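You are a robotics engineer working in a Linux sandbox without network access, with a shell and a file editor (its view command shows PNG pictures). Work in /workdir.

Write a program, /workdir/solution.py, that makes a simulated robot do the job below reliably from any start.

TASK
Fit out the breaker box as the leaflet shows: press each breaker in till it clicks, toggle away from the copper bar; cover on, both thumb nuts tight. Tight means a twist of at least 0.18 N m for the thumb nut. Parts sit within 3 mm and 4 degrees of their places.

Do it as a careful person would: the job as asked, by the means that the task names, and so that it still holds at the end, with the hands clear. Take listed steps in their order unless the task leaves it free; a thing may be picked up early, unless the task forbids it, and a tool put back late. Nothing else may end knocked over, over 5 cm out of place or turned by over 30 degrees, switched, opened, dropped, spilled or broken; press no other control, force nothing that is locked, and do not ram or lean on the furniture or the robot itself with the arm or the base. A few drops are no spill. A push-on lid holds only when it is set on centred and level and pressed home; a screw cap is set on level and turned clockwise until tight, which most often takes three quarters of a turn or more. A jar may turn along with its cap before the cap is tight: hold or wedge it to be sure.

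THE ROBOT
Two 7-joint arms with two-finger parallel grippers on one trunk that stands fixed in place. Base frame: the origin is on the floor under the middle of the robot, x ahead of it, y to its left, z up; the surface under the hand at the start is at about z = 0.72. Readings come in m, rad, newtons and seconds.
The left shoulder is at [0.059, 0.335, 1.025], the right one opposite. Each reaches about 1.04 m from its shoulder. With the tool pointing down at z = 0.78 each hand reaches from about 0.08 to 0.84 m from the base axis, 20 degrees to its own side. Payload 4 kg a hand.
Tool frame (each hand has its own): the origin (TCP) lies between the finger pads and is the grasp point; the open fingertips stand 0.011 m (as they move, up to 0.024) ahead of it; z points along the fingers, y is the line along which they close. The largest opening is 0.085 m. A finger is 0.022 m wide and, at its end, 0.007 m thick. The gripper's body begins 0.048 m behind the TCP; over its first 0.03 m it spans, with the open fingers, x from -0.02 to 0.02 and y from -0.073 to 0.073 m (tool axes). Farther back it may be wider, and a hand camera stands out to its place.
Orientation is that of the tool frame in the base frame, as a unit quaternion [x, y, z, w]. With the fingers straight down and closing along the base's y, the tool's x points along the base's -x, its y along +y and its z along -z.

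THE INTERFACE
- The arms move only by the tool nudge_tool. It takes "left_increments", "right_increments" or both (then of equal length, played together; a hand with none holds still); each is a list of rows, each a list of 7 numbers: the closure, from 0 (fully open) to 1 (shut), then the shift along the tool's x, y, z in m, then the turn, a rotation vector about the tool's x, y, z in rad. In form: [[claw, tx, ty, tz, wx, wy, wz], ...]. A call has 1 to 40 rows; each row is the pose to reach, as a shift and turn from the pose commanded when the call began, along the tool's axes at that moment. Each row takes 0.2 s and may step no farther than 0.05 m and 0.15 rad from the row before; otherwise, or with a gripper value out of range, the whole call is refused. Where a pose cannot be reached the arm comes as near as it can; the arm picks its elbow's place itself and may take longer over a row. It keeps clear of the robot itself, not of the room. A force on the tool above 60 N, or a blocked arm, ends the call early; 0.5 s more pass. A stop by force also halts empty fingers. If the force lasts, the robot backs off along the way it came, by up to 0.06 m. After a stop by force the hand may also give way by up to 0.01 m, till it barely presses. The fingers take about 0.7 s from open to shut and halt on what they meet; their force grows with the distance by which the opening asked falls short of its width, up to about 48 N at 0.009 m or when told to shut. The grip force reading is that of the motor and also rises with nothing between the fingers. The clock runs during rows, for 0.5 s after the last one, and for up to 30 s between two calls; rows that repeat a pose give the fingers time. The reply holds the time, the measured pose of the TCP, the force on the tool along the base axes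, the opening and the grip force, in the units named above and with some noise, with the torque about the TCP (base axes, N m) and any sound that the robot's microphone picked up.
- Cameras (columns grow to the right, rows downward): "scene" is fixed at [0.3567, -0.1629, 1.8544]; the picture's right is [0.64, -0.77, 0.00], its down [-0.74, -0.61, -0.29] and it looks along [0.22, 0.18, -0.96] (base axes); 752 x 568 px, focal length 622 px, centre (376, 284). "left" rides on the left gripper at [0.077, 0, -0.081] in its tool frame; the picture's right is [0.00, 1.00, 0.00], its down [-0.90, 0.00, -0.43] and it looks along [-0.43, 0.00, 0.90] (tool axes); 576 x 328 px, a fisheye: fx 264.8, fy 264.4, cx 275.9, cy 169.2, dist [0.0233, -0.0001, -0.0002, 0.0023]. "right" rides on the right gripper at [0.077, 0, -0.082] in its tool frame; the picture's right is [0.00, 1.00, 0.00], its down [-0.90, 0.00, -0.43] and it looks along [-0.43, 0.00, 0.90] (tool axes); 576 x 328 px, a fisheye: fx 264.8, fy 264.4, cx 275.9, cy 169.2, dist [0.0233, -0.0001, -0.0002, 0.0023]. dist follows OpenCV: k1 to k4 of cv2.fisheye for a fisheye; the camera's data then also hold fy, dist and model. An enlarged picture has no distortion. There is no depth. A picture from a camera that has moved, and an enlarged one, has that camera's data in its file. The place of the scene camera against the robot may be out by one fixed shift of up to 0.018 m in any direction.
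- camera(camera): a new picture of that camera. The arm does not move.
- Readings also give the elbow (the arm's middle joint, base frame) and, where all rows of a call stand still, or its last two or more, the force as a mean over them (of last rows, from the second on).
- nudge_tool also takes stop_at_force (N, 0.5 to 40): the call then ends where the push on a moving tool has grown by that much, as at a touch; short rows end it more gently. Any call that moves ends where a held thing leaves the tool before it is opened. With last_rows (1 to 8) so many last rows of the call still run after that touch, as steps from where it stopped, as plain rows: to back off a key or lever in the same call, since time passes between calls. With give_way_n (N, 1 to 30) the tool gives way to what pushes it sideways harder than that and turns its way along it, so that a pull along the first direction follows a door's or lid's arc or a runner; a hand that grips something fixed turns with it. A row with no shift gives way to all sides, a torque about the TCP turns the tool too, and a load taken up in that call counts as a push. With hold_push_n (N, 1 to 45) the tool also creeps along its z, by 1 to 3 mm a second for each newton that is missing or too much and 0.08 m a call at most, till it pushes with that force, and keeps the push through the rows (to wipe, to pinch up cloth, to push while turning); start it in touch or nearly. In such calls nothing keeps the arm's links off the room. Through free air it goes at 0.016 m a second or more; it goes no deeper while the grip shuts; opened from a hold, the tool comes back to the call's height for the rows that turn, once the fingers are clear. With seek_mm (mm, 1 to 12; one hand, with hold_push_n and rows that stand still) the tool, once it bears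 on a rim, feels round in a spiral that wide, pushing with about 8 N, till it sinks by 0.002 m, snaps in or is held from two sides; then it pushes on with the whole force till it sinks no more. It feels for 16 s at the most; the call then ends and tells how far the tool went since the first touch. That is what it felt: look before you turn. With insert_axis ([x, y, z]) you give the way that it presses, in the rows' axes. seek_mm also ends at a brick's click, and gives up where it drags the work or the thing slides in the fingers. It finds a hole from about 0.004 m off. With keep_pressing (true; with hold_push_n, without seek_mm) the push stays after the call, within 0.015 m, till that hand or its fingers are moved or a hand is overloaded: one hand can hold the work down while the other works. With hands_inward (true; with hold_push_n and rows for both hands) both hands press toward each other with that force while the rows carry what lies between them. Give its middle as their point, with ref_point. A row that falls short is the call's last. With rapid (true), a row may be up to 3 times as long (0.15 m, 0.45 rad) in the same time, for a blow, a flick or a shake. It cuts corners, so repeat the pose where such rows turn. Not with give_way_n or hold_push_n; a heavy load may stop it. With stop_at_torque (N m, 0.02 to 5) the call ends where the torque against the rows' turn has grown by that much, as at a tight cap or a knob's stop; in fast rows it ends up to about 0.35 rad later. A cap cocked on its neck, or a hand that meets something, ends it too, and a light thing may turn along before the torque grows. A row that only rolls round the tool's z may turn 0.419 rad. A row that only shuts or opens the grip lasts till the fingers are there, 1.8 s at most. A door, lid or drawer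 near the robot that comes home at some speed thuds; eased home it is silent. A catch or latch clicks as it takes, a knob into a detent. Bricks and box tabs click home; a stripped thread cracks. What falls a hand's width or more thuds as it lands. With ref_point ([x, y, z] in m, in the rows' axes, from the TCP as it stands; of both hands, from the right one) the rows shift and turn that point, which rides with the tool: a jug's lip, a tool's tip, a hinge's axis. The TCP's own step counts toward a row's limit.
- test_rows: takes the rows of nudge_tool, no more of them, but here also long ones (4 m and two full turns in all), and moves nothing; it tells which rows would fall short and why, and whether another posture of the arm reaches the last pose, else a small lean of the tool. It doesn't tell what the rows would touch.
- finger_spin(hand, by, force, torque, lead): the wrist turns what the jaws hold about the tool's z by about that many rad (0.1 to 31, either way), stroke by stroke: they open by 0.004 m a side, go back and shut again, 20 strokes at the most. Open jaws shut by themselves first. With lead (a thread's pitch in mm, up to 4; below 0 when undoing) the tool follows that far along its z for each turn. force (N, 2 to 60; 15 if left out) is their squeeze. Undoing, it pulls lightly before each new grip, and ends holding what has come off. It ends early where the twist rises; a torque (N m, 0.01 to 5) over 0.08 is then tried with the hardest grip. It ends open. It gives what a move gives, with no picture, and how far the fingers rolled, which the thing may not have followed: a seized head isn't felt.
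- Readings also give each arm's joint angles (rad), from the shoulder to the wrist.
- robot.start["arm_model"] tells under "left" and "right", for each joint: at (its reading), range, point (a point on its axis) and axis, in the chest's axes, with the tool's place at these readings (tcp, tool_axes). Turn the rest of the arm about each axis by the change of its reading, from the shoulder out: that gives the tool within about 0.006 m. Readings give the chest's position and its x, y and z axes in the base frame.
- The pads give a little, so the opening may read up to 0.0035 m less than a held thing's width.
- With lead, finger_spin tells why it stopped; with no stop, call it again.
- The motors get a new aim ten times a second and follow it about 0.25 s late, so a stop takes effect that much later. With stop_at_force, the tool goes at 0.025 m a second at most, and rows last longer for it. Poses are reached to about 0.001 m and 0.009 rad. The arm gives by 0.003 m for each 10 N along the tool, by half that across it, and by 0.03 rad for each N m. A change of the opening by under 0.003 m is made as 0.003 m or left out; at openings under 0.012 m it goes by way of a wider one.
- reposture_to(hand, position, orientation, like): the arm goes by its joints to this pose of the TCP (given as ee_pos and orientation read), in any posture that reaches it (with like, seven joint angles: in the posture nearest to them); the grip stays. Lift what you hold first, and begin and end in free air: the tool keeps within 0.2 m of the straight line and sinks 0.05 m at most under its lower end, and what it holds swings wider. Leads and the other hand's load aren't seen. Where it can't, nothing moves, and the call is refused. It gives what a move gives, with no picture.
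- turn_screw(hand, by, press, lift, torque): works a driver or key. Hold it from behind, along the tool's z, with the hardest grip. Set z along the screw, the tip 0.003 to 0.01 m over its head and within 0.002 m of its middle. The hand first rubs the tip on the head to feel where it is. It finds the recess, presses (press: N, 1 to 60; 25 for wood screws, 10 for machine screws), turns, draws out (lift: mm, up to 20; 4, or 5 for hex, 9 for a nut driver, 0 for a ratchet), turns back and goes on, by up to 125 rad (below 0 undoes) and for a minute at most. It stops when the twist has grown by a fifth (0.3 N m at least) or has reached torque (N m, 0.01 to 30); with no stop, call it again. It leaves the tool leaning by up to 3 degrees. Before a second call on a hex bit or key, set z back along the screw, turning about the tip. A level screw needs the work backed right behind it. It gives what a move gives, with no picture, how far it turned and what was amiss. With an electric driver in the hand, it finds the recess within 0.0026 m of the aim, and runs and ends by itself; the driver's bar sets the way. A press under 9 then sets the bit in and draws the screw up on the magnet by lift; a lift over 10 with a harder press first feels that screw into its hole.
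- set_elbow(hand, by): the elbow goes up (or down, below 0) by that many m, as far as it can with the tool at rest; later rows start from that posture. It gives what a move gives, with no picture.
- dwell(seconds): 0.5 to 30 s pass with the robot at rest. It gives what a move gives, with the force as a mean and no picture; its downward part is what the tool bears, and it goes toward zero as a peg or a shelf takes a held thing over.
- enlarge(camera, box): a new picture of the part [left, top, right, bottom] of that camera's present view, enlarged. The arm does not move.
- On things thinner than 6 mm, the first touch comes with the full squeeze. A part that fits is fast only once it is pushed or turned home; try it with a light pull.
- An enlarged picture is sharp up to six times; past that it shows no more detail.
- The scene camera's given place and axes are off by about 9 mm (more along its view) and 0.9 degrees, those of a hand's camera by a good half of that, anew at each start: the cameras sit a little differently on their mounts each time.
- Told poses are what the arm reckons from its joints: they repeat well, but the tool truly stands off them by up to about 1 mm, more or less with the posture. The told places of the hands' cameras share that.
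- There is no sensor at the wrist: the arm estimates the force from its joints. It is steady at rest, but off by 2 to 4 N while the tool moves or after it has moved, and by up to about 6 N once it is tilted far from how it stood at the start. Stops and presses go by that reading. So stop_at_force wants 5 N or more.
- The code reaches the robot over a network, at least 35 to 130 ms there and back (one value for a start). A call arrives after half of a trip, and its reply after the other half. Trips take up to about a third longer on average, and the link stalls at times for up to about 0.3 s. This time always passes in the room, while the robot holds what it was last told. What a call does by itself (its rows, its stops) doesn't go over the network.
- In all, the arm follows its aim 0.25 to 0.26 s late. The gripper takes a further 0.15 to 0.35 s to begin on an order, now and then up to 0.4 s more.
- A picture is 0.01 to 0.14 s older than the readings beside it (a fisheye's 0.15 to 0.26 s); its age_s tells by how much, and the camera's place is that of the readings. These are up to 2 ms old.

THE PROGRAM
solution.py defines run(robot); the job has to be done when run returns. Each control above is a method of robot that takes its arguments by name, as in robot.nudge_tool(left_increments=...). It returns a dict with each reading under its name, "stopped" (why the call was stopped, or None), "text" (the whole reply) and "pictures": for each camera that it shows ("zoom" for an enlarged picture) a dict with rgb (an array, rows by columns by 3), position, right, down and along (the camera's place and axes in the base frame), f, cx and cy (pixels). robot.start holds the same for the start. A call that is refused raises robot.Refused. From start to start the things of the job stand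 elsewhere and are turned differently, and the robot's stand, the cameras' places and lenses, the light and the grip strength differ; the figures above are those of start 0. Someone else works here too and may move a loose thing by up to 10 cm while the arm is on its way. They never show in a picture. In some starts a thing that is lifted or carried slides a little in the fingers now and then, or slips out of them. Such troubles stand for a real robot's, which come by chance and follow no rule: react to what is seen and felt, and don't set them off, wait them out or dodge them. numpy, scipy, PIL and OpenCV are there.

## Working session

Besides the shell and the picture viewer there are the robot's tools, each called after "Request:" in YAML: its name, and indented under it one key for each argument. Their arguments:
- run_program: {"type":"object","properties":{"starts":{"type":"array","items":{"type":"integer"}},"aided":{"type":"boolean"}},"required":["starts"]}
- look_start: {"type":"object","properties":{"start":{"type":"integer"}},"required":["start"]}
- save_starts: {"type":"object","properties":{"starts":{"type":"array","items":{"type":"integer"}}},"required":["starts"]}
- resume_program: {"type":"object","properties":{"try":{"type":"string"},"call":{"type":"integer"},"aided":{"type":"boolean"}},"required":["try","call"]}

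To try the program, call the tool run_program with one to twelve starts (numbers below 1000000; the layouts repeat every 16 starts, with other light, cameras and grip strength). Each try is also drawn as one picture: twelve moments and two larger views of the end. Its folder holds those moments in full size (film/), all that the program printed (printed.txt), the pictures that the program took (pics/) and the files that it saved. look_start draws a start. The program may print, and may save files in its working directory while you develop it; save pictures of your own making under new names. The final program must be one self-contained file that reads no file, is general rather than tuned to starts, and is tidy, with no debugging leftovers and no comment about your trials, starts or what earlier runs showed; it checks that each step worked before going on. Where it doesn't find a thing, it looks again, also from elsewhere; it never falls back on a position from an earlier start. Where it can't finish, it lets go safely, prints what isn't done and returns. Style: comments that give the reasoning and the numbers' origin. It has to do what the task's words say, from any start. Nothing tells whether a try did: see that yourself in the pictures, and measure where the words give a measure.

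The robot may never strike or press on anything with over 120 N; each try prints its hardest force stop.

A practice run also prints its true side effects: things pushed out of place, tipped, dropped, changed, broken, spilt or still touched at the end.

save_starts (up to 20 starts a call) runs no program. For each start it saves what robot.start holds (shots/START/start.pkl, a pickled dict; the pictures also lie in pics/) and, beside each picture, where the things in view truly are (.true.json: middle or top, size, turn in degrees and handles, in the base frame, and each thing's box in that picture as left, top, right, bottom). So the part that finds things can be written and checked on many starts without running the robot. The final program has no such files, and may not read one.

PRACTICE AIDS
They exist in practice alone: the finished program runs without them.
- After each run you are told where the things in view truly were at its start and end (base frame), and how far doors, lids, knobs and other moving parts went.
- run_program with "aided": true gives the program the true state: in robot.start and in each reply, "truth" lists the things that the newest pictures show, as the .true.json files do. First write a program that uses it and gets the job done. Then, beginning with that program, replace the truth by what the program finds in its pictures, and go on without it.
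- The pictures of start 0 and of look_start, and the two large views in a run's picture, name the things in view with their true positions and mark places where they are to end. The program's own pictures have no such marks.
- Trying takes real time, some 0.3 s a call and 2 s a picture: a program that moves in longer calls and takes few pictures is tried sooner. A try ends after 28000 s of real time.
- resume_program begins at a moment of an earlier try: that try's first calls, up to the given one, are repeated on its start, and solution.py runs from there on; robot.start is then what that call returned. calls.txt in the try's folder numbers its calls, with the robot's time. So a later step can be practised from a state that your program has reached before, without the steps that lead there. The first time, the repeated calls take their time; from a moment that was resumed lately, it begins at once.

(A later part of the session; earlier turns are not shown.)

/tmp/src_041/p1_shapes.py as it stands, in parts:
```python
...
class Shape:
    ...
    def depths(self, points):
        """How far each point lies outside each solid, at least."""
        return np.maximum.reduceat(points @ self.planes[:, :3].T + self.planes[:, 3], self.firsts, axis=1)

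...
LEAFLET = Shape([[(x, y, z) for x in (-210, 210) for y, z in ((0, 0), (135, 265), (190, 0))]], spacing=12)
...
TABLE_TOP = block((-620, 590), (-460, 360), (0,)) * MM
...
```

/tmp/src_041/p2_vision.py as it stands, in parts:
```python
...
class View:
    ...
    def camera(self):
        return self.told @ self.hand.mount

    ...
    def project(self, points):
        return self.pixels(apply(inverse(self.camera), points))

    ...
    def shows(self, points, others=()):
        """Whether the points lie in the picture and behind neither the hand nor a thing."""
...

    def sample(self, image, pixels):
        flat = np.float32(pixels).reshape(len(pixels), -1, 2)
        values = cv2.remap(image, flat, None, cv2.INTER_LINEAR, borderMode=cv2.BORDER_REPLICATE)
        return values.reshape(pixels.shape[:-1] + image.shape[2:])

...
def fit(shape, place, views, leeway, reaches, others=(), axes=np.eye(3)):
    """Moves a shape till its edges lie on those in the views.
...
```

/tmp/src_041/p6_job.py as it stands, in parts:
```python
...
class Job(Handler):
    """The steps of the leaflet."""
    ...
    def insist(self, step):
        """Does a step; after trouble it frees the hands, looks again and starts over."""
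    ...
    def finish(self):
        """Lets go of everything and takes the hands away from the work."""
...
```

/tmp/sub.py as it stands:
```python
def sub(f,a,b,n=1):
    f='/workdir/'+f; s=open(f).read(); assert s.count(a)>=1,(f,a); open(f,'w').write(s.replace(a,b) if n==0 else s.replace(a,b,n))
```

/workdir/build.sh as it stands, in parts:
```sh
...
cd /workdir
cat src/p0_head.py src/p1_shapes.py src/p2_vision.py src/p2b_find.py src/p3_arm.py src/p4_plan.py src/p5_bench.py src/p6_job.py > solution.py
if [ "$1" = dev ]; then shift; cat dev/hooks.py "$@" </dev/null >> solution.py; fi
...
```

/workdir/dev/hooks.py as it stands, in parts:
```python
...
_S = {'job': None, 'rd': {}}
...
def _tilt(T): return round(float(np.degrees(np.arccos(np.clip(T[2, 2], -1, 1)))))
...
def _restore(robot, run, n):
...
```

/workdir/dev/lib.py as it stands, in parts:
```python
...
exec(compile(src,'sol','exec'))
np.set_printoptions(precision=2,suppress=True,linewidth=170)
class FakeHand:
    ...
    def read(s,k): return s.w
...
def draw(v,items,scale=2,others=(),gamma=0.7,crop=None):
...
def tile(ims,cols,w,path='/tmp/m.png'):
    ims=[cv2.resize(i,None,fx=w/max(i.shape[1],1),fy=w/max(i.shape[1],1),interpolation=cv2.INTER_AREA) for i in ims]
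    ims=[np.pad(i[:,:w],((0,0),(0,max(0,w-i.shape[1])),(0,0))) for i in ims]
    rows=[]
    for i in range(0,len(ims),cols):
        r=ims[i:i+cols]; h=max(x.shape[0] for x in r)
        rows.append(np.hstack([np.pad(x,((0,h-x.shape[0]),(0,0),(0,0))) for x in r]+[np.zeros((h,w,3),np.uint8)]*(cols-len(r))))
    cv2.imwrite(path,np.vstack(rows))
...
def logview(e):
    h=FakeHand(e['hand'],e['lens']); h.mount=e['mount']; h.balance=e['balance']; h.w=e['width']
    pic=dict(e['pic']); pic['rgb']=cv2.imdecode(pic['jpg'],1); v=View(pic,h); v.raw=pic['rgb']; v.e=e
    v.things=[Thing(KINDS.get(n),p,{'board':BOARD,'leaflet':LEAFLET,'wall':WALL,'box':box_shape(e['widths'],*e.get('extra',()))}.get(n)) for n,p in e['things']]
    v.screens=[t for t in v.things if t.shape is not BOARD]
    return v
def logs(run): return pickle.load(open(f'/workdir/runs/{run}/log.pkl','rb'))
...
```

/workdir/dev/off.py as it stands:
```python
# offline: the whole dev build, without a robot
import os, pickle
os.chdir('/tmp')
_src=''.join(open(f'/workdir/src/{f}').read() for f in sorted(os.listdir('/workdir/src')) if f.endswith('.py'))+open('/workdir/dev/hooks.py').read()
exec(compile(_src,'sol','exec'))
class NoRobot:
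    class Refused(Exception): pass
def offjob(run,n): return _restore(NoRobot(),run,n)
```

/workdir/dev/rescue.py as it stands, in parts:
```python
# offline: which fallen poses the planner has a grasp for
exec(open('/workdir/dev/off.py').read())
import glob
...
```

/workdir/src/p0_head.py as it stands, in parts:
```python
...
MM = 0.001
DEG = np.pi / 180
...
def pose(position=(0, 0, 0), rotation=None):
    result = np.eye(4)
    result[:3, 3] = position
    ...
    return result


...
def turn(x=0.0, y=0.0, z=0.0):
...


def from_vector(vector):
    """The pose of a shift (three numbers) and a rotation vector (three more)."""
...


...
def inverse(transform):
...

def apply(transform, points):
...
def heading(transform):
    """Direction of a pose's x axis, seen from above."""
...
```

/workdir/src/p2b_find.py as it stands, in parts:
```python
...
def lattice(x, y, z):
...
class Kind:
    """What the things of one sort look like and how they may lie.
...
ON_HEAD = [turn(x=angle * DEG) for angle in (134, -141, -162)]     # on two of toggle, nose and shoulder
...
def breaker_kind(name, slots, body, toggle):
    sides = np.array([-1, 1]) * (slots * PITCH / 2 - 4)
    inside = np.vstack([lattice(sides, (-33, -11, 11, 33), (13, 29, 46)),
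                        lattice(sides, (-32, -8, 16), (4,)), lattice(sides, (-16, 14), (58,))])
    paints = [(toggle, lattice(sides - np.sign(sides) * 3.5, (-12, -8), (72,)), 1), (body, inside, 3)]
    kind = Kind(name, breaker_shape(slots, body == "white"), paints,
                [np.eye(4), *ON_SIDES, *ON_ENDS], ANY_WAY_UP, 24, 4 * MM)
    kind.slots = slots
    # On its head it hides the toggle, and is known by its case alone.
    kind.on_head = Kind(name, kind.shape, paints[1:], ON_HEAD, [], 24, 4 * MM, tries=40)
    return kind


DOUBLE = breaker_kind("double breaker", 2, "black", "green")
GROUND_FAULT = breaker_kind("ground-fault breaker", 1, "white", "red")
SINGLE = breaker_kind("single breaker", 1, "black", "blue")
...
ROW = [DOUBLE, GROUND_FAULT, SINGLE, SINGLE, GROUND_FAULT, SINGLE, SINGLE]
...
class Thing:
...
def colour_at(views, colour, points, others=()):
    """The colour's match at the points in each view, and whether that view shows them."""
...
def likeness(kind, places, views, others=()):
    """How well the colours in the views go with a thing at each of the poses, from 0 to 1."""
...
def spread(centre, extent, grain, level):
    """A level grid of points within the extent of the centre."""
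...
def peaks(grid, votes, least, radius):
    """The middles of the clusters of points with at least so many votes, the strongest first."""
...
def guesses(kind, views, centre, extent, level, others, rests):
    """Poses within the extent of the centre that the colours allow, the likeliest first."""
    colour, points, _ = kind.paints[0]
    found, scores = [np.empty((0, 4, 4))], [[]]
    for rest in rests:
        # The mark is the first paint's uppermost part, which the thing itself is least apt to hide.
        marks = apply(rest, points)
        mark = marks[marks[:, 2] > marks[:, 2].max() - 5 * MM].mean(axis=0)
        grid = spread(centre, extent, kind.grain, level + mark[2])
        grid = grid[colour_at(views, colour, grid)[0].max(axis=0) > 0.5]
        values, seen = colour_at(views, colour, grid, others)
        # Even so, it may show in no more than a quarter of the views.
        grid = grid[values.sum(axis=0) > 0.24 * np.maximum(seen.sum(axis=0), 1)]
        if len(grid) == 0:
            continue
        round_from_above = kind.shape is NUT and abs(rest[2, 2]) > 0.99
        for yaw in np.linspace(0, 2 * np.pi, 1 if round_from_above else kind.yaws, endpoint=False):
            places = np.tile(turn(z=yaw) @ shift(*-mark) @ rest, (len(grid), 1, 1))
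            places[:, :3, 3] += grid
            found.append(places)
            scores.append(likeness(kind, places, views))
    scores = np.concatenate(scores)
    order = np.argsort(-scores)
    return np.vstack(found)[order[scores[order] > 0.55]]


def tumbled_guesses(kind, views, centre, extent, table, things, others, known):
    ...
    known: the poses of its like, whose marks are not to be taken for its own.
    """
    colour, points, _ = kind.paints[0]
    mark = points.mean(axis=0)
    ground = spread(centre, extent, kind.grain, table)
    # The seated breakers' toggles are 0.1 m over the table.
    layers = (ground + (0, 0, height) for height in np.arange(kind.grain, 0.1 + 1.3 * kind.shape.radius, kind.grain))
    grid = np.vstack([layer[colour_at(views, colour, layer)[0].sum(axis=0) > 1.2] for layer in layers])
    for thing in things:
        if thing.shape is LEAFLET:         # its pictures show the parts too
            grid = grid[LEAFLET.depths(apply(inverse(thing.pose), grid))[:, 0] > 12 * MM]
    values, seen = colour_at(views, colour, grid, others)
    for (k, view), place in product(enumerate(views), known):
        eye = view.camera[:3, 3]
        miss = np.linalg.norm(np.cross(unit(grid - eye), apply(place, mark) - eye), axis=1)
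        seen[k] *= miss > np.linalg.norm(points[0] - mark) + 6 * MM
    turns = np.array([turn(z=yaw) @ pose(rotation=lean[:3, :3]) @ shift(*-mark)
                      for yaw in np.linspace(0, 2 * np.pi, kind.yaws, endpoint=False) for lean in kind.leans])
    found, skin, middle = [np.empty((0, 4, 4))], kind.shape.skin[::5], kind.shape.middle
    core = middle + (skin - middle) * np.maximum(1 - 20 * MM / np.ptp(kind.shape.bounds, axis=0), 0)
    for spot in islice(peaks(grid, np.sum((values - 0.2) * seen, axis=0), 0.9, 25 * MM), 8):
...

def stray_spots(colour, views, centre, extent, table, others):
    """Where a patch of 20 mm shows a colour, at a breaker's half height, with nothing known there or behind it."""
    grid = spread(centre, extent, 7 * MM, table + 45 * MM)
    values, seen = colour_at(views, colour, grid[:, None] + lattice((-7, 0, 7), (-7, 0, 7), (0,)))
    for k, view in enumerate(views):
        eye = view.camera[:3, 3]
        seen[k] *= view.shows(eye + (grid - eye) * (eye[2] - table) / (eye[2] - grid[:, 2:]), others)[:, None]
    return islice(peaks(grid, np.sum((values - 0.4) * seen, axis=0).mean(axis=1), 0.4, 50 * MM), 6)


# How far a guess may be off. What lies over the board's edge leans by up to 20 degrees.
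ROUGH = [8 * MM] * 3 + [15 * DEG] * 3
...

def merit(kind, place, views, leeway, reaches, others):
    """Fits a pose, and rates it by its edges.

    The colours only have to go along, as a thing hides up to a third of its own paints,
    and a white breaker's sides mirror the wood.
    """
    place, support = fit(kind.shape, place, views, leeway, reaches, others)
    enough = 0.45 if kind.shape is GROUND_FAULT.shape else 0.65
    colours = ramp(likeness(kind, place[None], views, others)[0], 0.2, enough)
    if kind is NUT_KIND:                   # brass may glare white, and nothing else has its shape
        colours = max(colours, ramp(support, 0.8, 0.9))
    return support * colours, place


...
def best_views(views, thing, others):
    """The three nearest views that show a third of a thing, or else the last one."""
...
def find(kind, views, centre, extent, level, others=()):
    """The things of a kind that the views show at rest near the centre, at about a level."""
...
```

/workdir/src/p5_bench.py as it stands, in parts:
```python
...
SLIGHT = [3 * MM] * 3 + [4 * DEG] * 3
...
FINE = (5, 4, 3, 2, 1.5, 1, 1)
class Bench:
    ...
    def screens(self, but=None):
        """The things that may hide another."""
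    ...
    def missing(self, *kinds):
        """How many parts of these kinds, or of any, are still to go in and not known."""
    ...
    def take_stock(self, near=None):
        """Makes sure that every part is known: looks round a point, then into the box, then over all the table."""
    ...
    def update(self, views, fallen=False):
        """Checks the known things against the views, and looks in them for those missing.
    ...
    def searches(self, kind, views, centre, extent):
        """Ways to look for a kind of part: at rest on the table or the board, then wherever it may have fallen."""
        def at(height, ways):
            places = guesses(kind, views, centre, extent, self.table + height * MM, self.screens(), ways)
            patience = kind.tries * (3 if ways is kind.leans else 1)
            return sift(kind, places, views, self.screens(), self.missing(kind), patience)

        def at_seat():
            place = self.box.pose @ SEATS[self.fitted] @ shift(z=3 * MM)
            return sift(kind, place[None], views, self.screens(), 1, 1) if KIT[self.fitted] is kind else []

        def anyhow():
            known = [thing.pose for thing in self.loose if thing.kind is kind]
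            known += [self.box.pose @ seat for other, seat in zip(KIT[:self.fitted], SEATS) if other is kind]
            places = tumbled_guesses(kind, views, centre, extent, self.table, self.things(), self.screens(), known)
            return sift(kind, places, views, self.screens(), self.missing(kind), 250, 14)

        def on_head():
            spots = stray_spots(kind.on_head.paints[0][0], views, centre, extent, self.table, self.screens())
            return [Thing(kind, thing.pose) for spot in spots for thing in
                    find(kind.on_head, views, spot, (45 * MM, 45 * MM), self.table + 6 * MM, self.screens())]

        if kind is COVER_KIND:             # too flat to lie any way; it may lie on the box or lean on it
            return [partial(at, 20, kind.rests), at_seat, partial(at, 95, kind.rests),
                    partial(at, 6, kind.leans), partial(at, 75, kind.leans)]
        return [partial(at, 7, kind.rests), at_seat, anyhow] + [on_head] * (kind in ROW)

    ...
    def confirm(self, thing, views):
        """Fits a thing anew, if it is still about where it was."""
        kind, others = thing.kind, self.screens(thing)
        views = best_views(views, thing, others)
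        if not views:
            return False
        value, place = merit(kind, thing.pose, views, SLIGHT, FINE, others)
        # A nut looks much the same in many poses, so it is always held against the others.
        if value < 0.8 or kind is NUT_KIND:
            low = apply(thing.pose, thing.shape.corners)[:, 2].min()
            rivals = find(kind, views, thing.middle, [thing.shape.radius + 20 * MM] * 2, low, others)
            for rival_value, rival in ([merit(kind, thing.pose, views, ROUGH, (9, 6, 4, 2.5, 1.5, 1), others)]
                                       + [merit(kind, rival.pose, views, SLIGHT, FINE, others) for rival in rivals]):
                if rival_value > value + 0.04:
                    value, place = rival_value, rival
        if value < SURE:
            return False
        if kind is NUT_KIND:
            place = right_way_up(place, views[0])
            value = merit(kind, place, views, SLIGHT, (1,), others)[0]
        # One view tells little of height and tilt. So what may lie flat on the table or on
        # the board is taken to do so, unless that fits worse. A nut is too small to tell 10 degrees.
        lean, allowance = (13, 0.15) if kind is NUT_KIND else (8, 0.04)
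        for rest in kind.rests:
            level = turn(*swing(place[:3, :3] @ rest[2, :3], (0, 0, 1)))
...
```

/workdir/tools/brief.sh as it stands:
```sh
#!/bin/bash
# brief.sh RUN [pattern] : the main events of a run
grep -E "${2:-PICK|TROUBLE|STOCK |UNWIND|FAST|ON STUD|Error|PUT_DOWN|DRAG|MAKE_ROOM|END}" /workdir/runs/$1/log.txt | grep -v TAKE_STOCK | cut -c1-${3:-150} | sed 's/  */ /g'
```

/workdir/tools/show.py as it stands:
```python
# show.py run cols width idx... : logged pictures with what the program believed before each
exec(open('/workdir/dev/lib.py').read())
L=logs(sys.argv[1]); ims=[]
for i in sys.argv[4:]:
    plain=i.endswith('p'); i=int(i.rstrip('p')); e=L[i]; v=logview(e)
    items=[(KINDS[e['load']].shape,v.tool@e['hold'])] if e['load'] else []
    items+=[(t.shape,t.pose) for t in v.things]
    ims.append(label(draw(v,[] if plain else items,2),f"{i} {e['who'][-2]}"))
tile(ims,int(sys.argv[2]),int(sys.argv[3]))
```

```bash
cd /workdir && cat > dev/head_off.py <<'E'
exec(open('/workdir/dev/off.py').read())
_lib=open('/workdir/dev/lib.py').read(); exec(_lib[_lib.index('np.set_print'):])
import time
TRUE={'double':(384,-131),'ground':(270,201),'single':(296,-152)}
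def area(job,views):
    eyes, top = np.array([view.camera[:2, 3] for view in views]), apply(job.board.pose, TABLE_TOP)[:, :2]
    low, high = np.clip([eyes.min(axis=0) - 0.3, eyes.max(axis=0) + 0.3], top.min(axis=0), top.max(axis=0))
    return (low+high)/2,(high-low)/2
E
cat > /tmp/a.py <<'E'
exec(open('/workdir/dev/head_off.py').read())
run='044_start67'; L=logs(run); job=offjob(run,197)
for name,idx in (('sweep1',range(41,65)),('sweep2',range(65,89))):
    views=[logview(L[i]) for i in idx]; c,e=area(job,views)
    for kind in (DOUBLE,GROUND_FAULT,SINGLE):
        t=time.time()
        spots=list(stray_spots(kind.on_head.paints[0][0],views,c,e,job.table,job.screens()))
        print(name,kind.name,[(s[:2]*1e3).round().astype(int).tolist() for s in spots],round(time.time()-t,1))
        for s in spots:
            r=find(kind.on_head,views,s,(45*MM,45*MM),job.table+6*MM,job.screens())
            for th in r: print('    ',th.middle*1e3,_tilt(th.pose),round(merit(kind,th.pose,best_views(views,th,job.screens()),SLIGHT,FINE,job.screens())[0],2),len(best_views(views,th,job.screens())))
        print('   time',round(time.time()-t,1))
        if name=='sweep2':
            t=time.time(); r=job.searches(kind,views,c,e)[2](); print('   anyhow',[(th.middle*1e3,_tilt(th.pose)) for th in r],round(time.time()-t,1))
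E
python3 /tmp/a.py; python3 tools/show.py 044_start67 6 300 $(for i in $(seq 65 88); do echo -n "${i}p "; done)
```

```text
sweep1 double breaker [[395, -133], [356, -116], [293, -148], [597, -152], [186, -341], [190, 315]] 1.4
     [ 384.97 -129.81  756.26] 130 0.81 3
     [ 384.97 -129.81  756.26] 130 0.82 3
   time 48.8
sweep1 ground-fault breaker [[266, 210], [620, -453]] 1.3
   time 9.8
sweep1 single breaker [[395, -133], [356, -116], [293, -148], [597, -152], [186, -341], [190, 315]] 0.9
     [ 380.55 -142.06  756.54] 131 0.63 3
     [ 297.   -151.26  754.06] 140 0.85 3
     [ 389.11 -117.33  756.39] 131 0.65 3
     [ 380.55 -142.06  756.54] 131 0.63 3
     [ 297.   -151.26  754.07] 140 0.85 3
   time 44.5
sweep2 double breaker [[401, -136], [204, -365], [359, -115], [191, 328], [205, 264], [207, 379]] 1.2
     [ 384.95 -129.52  756.48] 131 0.84 3
     [ 384.94 -129.53  756.47] 131 0.84 3
     [152.86 195.52 766.32] 128 0.69 1
   time 39.6
   anyhow [(array([ 814.34, -110.15,  791.34]), 154)] 10.0
sweep2 ground-fault breaker [[255, 209]] 0.7
   time 1.3
   anyhow [(array([ 826.16, -115.28,  850.35]), 157)] 7.3
sweep2 single breaker [[401, -136], [204, -365], [359, -115], [191, 328], [205, 264], [207, 379]] 0.6
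     [ 388.97 -117.25  756.66] 131 0.62 3
     [ 171.4  -326.03  769.65] 111 0.63 2
   time 35.1
   anyhow [(array([ 805.2 , -108.32,  786.7 ]), 93)] 10.8
```

View /tmp/m.png

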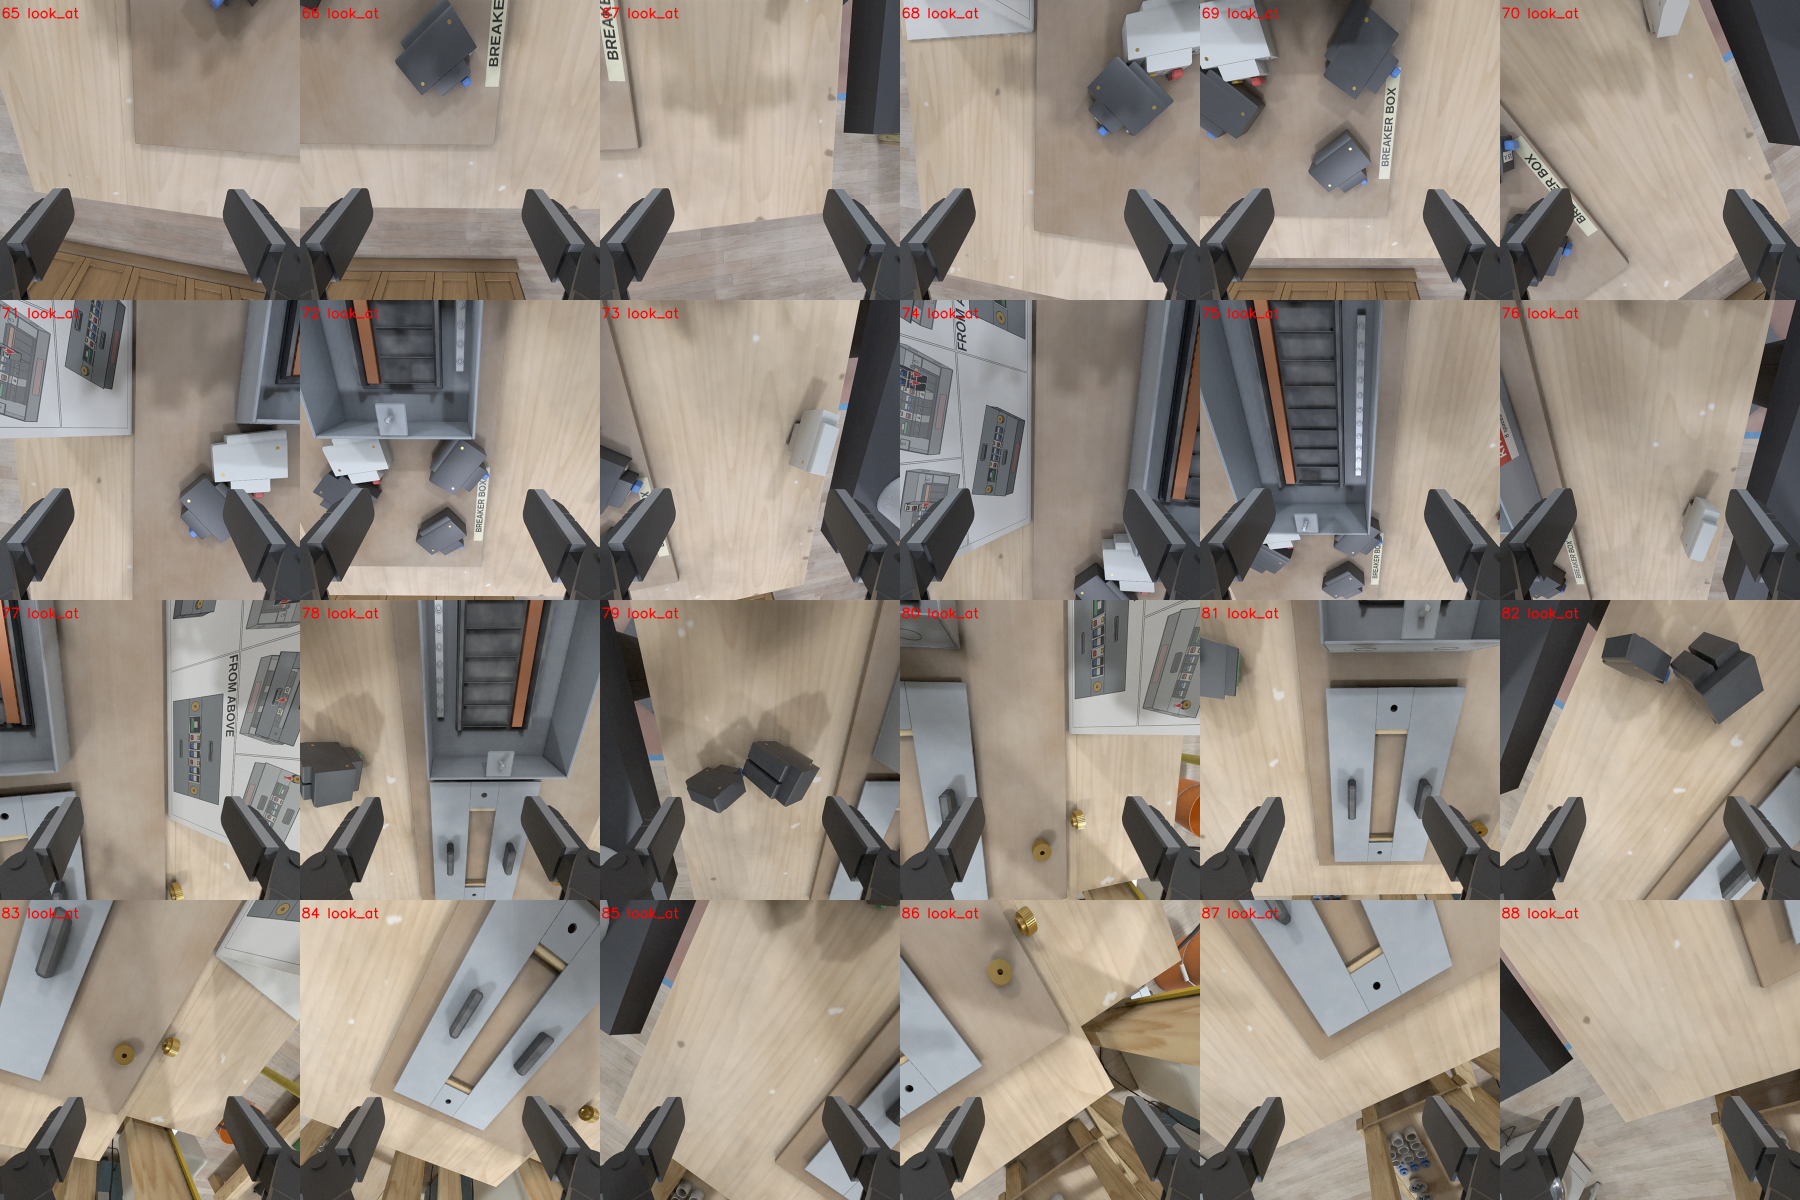

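```bash
cd /workdir && cat > /tmp/a.py <<'E'
exec(open('/workdir/dev/head_off.py').read())
run='044_start67'; L=logs(run); job=offjob(run,197)
kind=GROUND_FAULT; true=from_vector(np.r_[np.array([266.3,189.1,789.7])*MM,np.array([-160.1,26.1,-4.1])*DEG])
ims=[]
for name,idx in (('sweep1',range(41,65)),('sweep2',range(65,89))):
    views=[logview(L[i]) for i in idx]; th=Thing(kind,true); bv=best_views(views,th,job.screens())
    v,p=merit(kind.on_head,true,bv,ROUGH,(9,6,4,2.5,1.5,1),job.screens())
    print(name,len(bv),v,V6(inverse(true)@p),likeness(kind.on_head,p[None],views),[likeness(kind.on_head,p[None],[b]) for b in bv], fit(kind.shape,p,bv,SLIGHT,(1.5,))[1])
    for b in bv:
        ims.append(draw(b,[(kind.shape,p)],3,crop=40)); t=np.uint8(b.tints['white']*255); raw=b.raw; b.raw=np.dstack([t]*3); ims.append(draw(b,[(kind.shape,p)],3,crop=40)); b.raw=raw
        print(b.hand.balance, (b.sample(b.rgb,b.project(apply(p,kind.paints[1][1])))*b.hand.balance)[::6].round().tolist())
tile(ims,6,280)
E
python3 /tmp/a.py
```

```text
sweep1 3 0.8272505103494859 [ 0.82 -3.59  0.67 -3.3   0.33 -0.16] [0.66] [array([0.69], dtype=float32), array([0.65], dtype=float32), array([0.64], dtype=float32)] 0.8265924868693723
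[1.1  1.01 0.9 ] [[176.0, 169.0, 160.0], [170.0, 166.0, 157.0], [136.0, 127.0, 113.0], [137.0, 128.0, 113.0], [176.0, 171.0, 162.0], [177.0, 172.0, 162.0]]
[1.1  1.01 0.9 ] [[170.0, 159.0, 146.0], [167.0, 163.0, 155.0], [168.0, 157.0, 144.0], [128.0, 118.0, 102.0], [176.0, 168.0, 158.0], [169.0, 157.0, 144.0]]
[1.1  1.01 0.9 ] [[184.0, 178.0, 168.0], [174.0, 170.0, 161.0], [133.0, 121.0, 106.0], [133.0, 122.0, 105.0], [184.0, 180.0, 169.0], [148.0, 141.0, 127.0]]
sweep2 2 0.8615925220057661 [-0.25 -4.01 -0.12 -3.72  1.24 -0.08] [0.5] [array([0.44], dtype=float32), array([0.52], dtype=float32)] 0.8617783106288809
[1.1  1.01 0.9 ] [[193.0, 188.0, 178.0], [185.0, 180.0, 170.0], [151.0, 140.0, 123.0], [145.0, 133.0, 117.0], [195.0, 188.0, 178.0], [138.0, 125.0, 106.0]]
[1.1  1.01 0.9 ] [[186.0, 180.0, 171.0], [172.0, 168.0, 159.0], [129.0, 120.0, 104.0], [128.0, 116.0, 101.0], [186.0, 180.0, 171.0], [129.0, 116.0, 101.0]]
```

View /tmp/m.png

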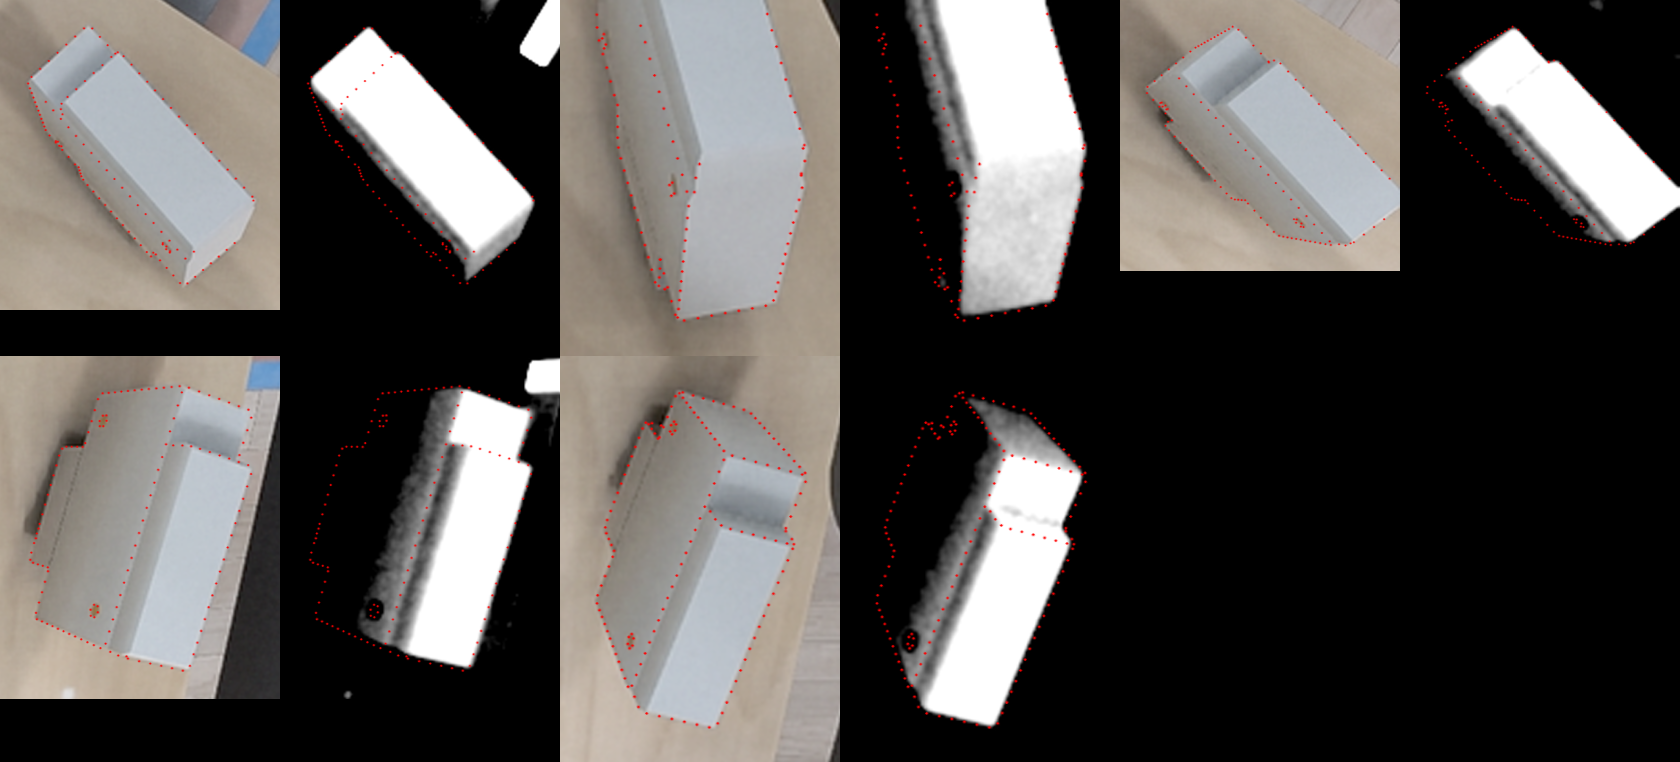

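```bash
cd /workdir && python3 - <<'E'
import sys; sys.path.insert(0,'/tmp')
from sub import sub
sub('src/p2_vision.py','''    def sample(self, image, pixels):''','''    def behind(self, points, level):
        """Where the lines of sight through the points come down to a level."""
        eye = self.camera[:3, 3]
        return eye + (points - eye) * (eye[2] - level) / (eye[2] - points[:, 2:])

    def sample(self, image, pixels):''')
f='src/p2b_find.py'
sub(f,'''    # On its head it hides the toggle, and is known by its case alone.
    kind.on_head = Kind(name, kind.shape, paints[1:], ON_HEAD, [], 24, 4 * MM, tries=40)
''','''    # On its head it hides the toggle. It is then known by its case, most of all by the base.
    paints = [(body, lattice(sides, (-32, -16, 0, 16), (1,)), 2), (body, inside, 1)]
    kind.on_head = Kind(name, kind.shape, paints, ON_HEAD, [], 24, 4 * MM, tries=20)
''')
sub(f,'''    for thing in things:
        if thing.shape is LEAFLET:         # its pictures show the parts too
            grid = grid[LEAFLET.depths(apply(inverse(thing.pose), grid))[:, 0] > 12 * MM]
    values, seen = colour_at(views, colour, grid, others)
''','''    values, seen = colour_at(views, colour, grid, others)
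    for k, view in enumerate(views):       # the leaflet's pictures show the parts too
        seen[k] *= view.shows(view.behind(grid, table), [thing for thing in things if thing.shape is LEAFLET])
''')
s=open(f).read(); a=s.index('def stray_spots'); b=s.index('# How far a guess may be off.')
s=s[:a]+'''def stray_spots(colour, views, centre, extent, table, others):
    """Where a patch of 20 mm shows a colour, as high up as a standing breaker's top, against the bare table."""
    grid = spread(centre, extent, 7 * MM, table + 62 * MM)
    values, seen = colour_at(views, colour, grid[:, None] + lattice((-7, 0, 7), (-7, 0, 7), (0,)))
    for k, view in enumerate(views):
        ground = view.behind(grid, table)
        seen[k] *= (view.shows(ground, others) & np.all(np.abs(ground[:, :2] - centre) < extent - 0.02, axis=1))[:, None]
    return islice(peaks(grid, np.sum((values - 0.3) * seen, axis=0).mean(axis=1), 0.4, 50 * MM), 6)


'''+s[b:]
open(f,'w').write(s)
sub(f,'''    enough = 0.45 if''','''    if kind in ROW and place[2, 2] < -0.5:
        kind = kind.on_head
    enough = 0.45 if''')
f='src/p5_bench.py'
sub(f,'''            spots = stray_spots(kind.on_head.paints[0][0], views, centre, extent, self.table, self.screens())
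            return [Thing(kind, thing.pose) for spot in spots for thing in
                    find(kind.on_head, views, spot, (45 * MM, 45 * MM), self.table + 6 * MM, self.screens())]
''','''            for spot in stray_spots(kind.on_head.paints[0][0], views, centre, extent, self.table, self.screens()):
                if self.missing(kind):
                    found = find(kind.on_head, views, spot, (45 * MM, 45 * MM), self.table + 6 * MM, self.screens())
                    yield from (Thing(kind, thing.pose) for thing in found)
''')
sub(f,'''[partial(at, 7, kind.rests), at_seat, anyhow] + [on_head] * (kind in ROW)''','''[partial(at, 7, kind.rests), at_seat, *[on_head] * (kind in ROW), anyhow]''')
E
cat > /tmp/a.py <<'E'
exec(open('/workdir/dev/head_off.py').read())
run='044_start67'; L=logs(run)
from multiprocessing import Pool
sw=[i for i,e in enumerate(L) if e['who'][-3]=='sweep']; print(sw)
def one(a):
    name,idx=a; out=[]; job=offjob(run,197)
    views=[logview(L[i]) for i in idx]; c,e=area(job,views)
    for kind in (DOUBLE,GROUND_FAULT,SINGLE):
        t=time.time()
        spots=list(stray_spots(kind.on_head.paints[0][0],views,c,e,job.table,job.screens()))
        out.append((name,kind.name,[(s[:2]*1e3).round().astype(int).tolist() for s in spots]))
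        if name!='sweep1':
            r=job.searches(kind,views,c,e)[3](); out.append(('   anyhow',[(th.middle*1e3,_tilt(th.pose)) for th in r],round(time.time()-t,1)))
        for th in job.searches(kind,views,c,e)[2]():
            bv=best_views(views,th,job.screens()); job.loose.append(th); ok=job.confirm(th,bv)
            out.append(('    ',th.middle*1e3,_tilt(th.pose),round(heading(th.pose)/DEG),_S['m'][0],len(bv),ok))
            if not ok: job.loose.remove(th)
        out.append(('   time',round(time.time()-t,1)))
    return out
with Pool(2) as p:
    for out in p.map(one,(('sweep1',range(41,65)),('sweep2',range(65,89)))):
        for o in out: print(*o)
E
nproc; python3 /tmp/a.py
```

```text
2
[33, 34, 35, 36, 37, 38, 39, 40, 41, 42, 43, 44, 45, 46, 47, 48, 49, 50, 51, 52, 53, 54, 55, 56, 57, 58, 59, 60, 61, 62, 63, 64, 65, 66, 67, 68, 69, 70, 71, 72, 73, 74, 75, 76, 77, 78, 79, 80, 81, 82, 83, 84, 85, 86, 87, 88, 143, 144, 145, 146, 147, 148, 149, 150, 151, 152, 153, 154, 155, 156, 157, 158, 159, 160, 161, 162, 163, 164, 165, 166, 167, 168, 169, 170, 171, 172, 173, 174, 175, 176, 177, 178, 179, 180, 181, 182, 183, 184, 185, 186, 187, 188, 189, 190, 191, 192, 193, 194, 195, 196, 197, 198]
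sweep1 double breaker [[367, -112], [403, -148], [527, -143], [611, -147], [301, -147], [570, 194]]
     [ 385.19 -129.95  755.92] 132 -110 0.69 3 True
   time 13.7
sweep1 ground-fault breaker [[272, 213], [655, -397], [655, -292], [655, -191]]
     [271.41 201.14 754.18] 165 -18 0.83 3 True
   time 5.8
sweep1 single breaker [[527, -143], [611, -147], [303, -147], [570, 194], [652, 184], [513, 186]]
     [ 297.   -151.27  754.03] 140 -78 0.85 3 True
   time 26.4
sweep2 double breaker [[405, -137], [361, -142], [293, -150], [575, -131], [646, -150], [552, 208]]
   anyhow [(array([ 384.95, -129.52,  756.48]), 131)] 22.7
     [ 384.96 -129.51  756.5 ] 131 72 0.84 3 True
   time 31.2
sweep2 ground-fault breaker [[266, 204], [578, -411]]
   anyhow [] 8.3
     [270.92 201.19 755.  ] 166 -19 0.86 2 True
   time 12.4
sweep2 single breaker [[299, -149], [575, -131], [646, -150], [552, 208], [235, -12], [662, 184]]
   anyhow [(array([ 296.82, -150.96,  754.22]), 140)] 14.0
     [ 296.83 -150.95  754.24] 140 -78 0.9 2 True
   time 19.3
```

```bash
cd /workdir && python3 - <<'E'
import sys; sys.path.insert(0,'/tmp')
from sub import sub
f='src/p5_bench.py'
sub(f,'''            rivals = find(kind, views, thing.middle, [thing.shape.radius + 20 * MM] * 2, low, others)
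            for rival_value, rival in ([merit(kind, thing.pose, views, ROUGH, (9, 6, 4, 2.5, 1.5, 1), others)]
                                       + [merit(kind, rival.pose, views, SLIGHT, FINE, others) for rival in rivals]):
''','''            rivals = find(kind, views, thing.middle, [thing.shape.radius + 20 * MM] * 2, low, others)
            # On its head, a breaker's two ends differ only by the notch.
            starts = [thing.pose, thing.pose @ turn(z=np.pi)][:1 + is_on_head(kind, thing.pose)]
            for rival_value, rival in ([merit(kind, start, views, ROUGH, (9, 6, 4, 2.5, 1.5, 1), others)
                                        for start in starts]
                                       + [merit(kind, rival.pose, views, SLIGHT, FINE, others) for rival in rivals]):
''')
f='src/p2b_find.py'
sub(f,'''    if kind in ROW and place[2, 2] < -0.5:
''','''    if is_on_head(kind, place):
''')
sub(f,'''def merit(kind, place''','''def is_on_head(kind, place):
    return kind in ROW and bool(place[2, 2] < -0.5)


def merit(kind, place''')
sub(f,'''        ground = view.behind(grid, table)
        seen[k] *= (view.shows(ground, others) & np.all(np.abs(ground[:, :2] - centre) < extent - 0.02, axis=1))[:, None]
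''','''        ground = view.behind(grid, table)
        on_table = np.all(np.abs(ground[:, :2] - centre) < extent - 20 * MM, axis=1)
        seen[k] *= (on_table & view.shows(ground, others))[:, None]
''')
E
grep -n "^19[5-8] " runs/044_start67/calls.txt
cat > /tmp/t.py <<'E'
def _test(robot):
    _S.update(limit=1300)
    job = _restore(robot, '044_start67', 197)
    job.take_stock()
    # the head-standers go first
    for t in [t for t in job.loose if t.kind in ROW and t.pose[2, 2] > -0.5]: t.spare = True
    pb = Job.pick_costs
    Job.pick_costs = lambda s, t, g, o: pb(s, t, g, o) + 30 * getattr(t, 'spare', 0)
    for _ in range(3):
        if job.steps and job.insist(job.steps[0][1]): job.steps.pop(0)
    job.finish(); print('left', len(job.steps))
E
./build.sh dev /tmp/t.py
```

```text
195:195 412.0 s nudge_tool
196:196 413.6 s nudge_tool
197:197 415.4 s nudge_tool
198:198 420.1 s nudge_tool
2323 solution.py
```

Request:
resume_program:
  try: "044_start67"
  call: 197

```text
start 67: the program ran to its end; ended at 987 s after 279 calls; force stops 0; side effects: none; picture: runs/045_start67/film.png
truly, at the start (base frame, m): breaker cover middle [0.595, -0.31, 0.753], turned -90.0 degrees; double breaker middle [0.759, 0.465, 0.757], turned 125.0 degrees; ground-fault breaker middle [0.631, 0.477, 0.743], turned 90.0 degrees; single breaker middle [0.525, 0.24, 0.744], turned -39.0 degrees; single breaker middle [0.698, 0.289, 0.744], turned -141.0 degrees; ground-fault breaker middle [0.66, 0.228, 0.744], turned -89.0 degrees; single breaker middle [0.551, 0.369, 0.744], turned -58.0 degrees; single breaker middle [0.658, 0.387, 0.744], turned -88.0 degrees; thumb nut middle [0.758, -0.385, 0.74], turned 0.0 degrees; thumb nut middle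 [0.816, -0.35, 0.733], turned -86.0 degrees; breaker box middle [0.595, 0.03, 0.771], turned -90.0 degrees; breaker box kit board middle [0.64, -0.01, 0.73], turned -90.0 degrees
truly, at the end (base frame, m): breaker cover middle [0.595, -0.31, 0.753], turned -90.0 degrees; double breaker middle [0.595, 0.106, 0.782], turned -90.0 degrees; ground-fault breaker middle [0.595, 0.068, 0.782], turned -90.0 degrees; single breaker middle [0.525, 0.24, 0.744], turned -42.0 degrees; single breaker middle [0.698, 0.289, 0.744], turned -141.0 degrees; ground-fault breaker middle [0.66, 0.228, 0.744], turned -92.0 degrees; single breaker middle [0.551, 0.369, 0.744], turned -62.0 degrees; single breaker middle [0.595, 0.043, 0.782], turned -90.0 degrees; thumb nut middle [0.758, -0.385, 0.74], turned 0.0 degrees; thumb nut middle [0.816, -0.35, 0.733], turned -86.0 degrees
left 7
```

```bash
cd /workdir && tools/brief.sh $(ls runs | tail -1) "PICK|TROUBLE|STOCK|STOOD|NO GRASP|confirm|Error|END|SNAP" 400 | grep -v "confirm.*True 0.[89]" | sed "s/('\(cov\|thu\)'[^)]*), //g"
```

```text
 448.4 STOCK {'fallen': False} [('gro', [660, 228, 745], 90), ('sin', [551, 369, 745], 87), ('sin', [525, 239, 745], 90), ('sin', [698, 289, 745], 90), ('thu', [816, -350, 733], 90)] missing ['double breaker', 'ground-fault breaker', 'single breaker']
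 546.2 STOCK {'fallen': False} [('gro', [660, 229, 745], 90), ('sin', [551, 369, 744], 90), ('sin', [525, 240, 745], 90), ('sin', [698, 289, 744], 90), ('thu', [816, -350, 734], 90)] missing ['double breaker', 'ground-fault breaker', 'single breaker']
 637.0 confirm double breaker True 0.63 19 [0.63, 0.85] [ 0.2 0.2 -0.3 0.4 -0. -179.9]
 637.0 STOCK {'fallen': True} [('gro', [660, 229, 745], 90), ('sin', [551, 369, 745], 90), ('sin', [525, 239, 745], 90), ('sin', [698, 289, 745], 90), ('dou', [385, -130, 756], 131), ('gro', [271, 201, 755], 166), ('sin', [297, -151, 754], 140)] missing []
 637.0 SNAP 317 the double breaker in place 1
 637.0 PICK right double breaker [ 384.8 -129.5 756.5] tilt 131 width 50.8 final False fwd [-0. -1. -0.] tooltilt 41
 691.2 PICK left double breaker [384.5 109.9 756.7] tilt 90 width 50.8 final False fwd [-0. -0.7 -0.7] tooltilt 45
 727.9 PICK left double breaker [384.4 -10.1 756.9] tilt 0 width 40 final True fwd [ 0. 0. -1.] tooltilt 0
 748.4 SNAP 359 fetched
 764.9 SNAP 368 the ground-fault breaker in place 2
 764.9 PICK right ground-fault breaker [270.8 201.3 754.9] tilt 166 width 74 final False fwd [-0.8 0. 0.6] tooltilt 55
 799.8 PICK right ground-fault breaker [384.4 -10.1 731.8] tilt 90 width 40 final False fwd [-0.8 -0. -0.6] tooltilt 35
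 826.3 PICK right ground-fault breaker [384.5 109.9 756.9] tilt 0 width 40 final True fwd [ 0. 0. -1.] tooltilt 0
 845.2 SNAP 409 fetched
 861.9 SNAP 418 the single breaker in place 3
 861.9 PICK right single breaker [ 296.7 -150.9 754.3] tilt 140 width 25.4 final False fwd [ 0. 1. -0.] tooltilt 50
 869.5 confirm single breaker True 0.66 19 [0.69, 0.71] [ -0. -3.4 2.8 -0.5 -1.9 179.9]
 869.5 PICK right single breaker [ 301.5 -149.7 754.9] tilt 139 width 25.4 final False fwd [-0. -1. -0.] tooltilt 49
 874.0 confirm single breaker True 0.74 19 [0.65, 0.69] [-0.1 0.3 -0. 0.1 -0. -0. ]
 896.1 PICK left single breaker [384.5 109.9 756.7] tilt 90 width 25.4 final False fwd [-0. -0.7 -0.7] tooltilt 45
 933.7 PICK left single breaker [ 384.3 -130.1 756.9] tilt 0 width 40 final True fwd [ 0. 0. -1.] tooltilt 0
 941.0 confirm single breaker True 0.58 27 [0.9, 0.9] [ 0.7 -1.3 1.1 0. -0. 179.6]
 941.0 PICK left single breaker [ 383.9 -131.5 758. ] tilt 0 width 40 final True fwd [ 0. 0. -1.] tooltilt 0
 959.1 SNAP 462 fetched
 986.9 END cpu 96.58814085
```

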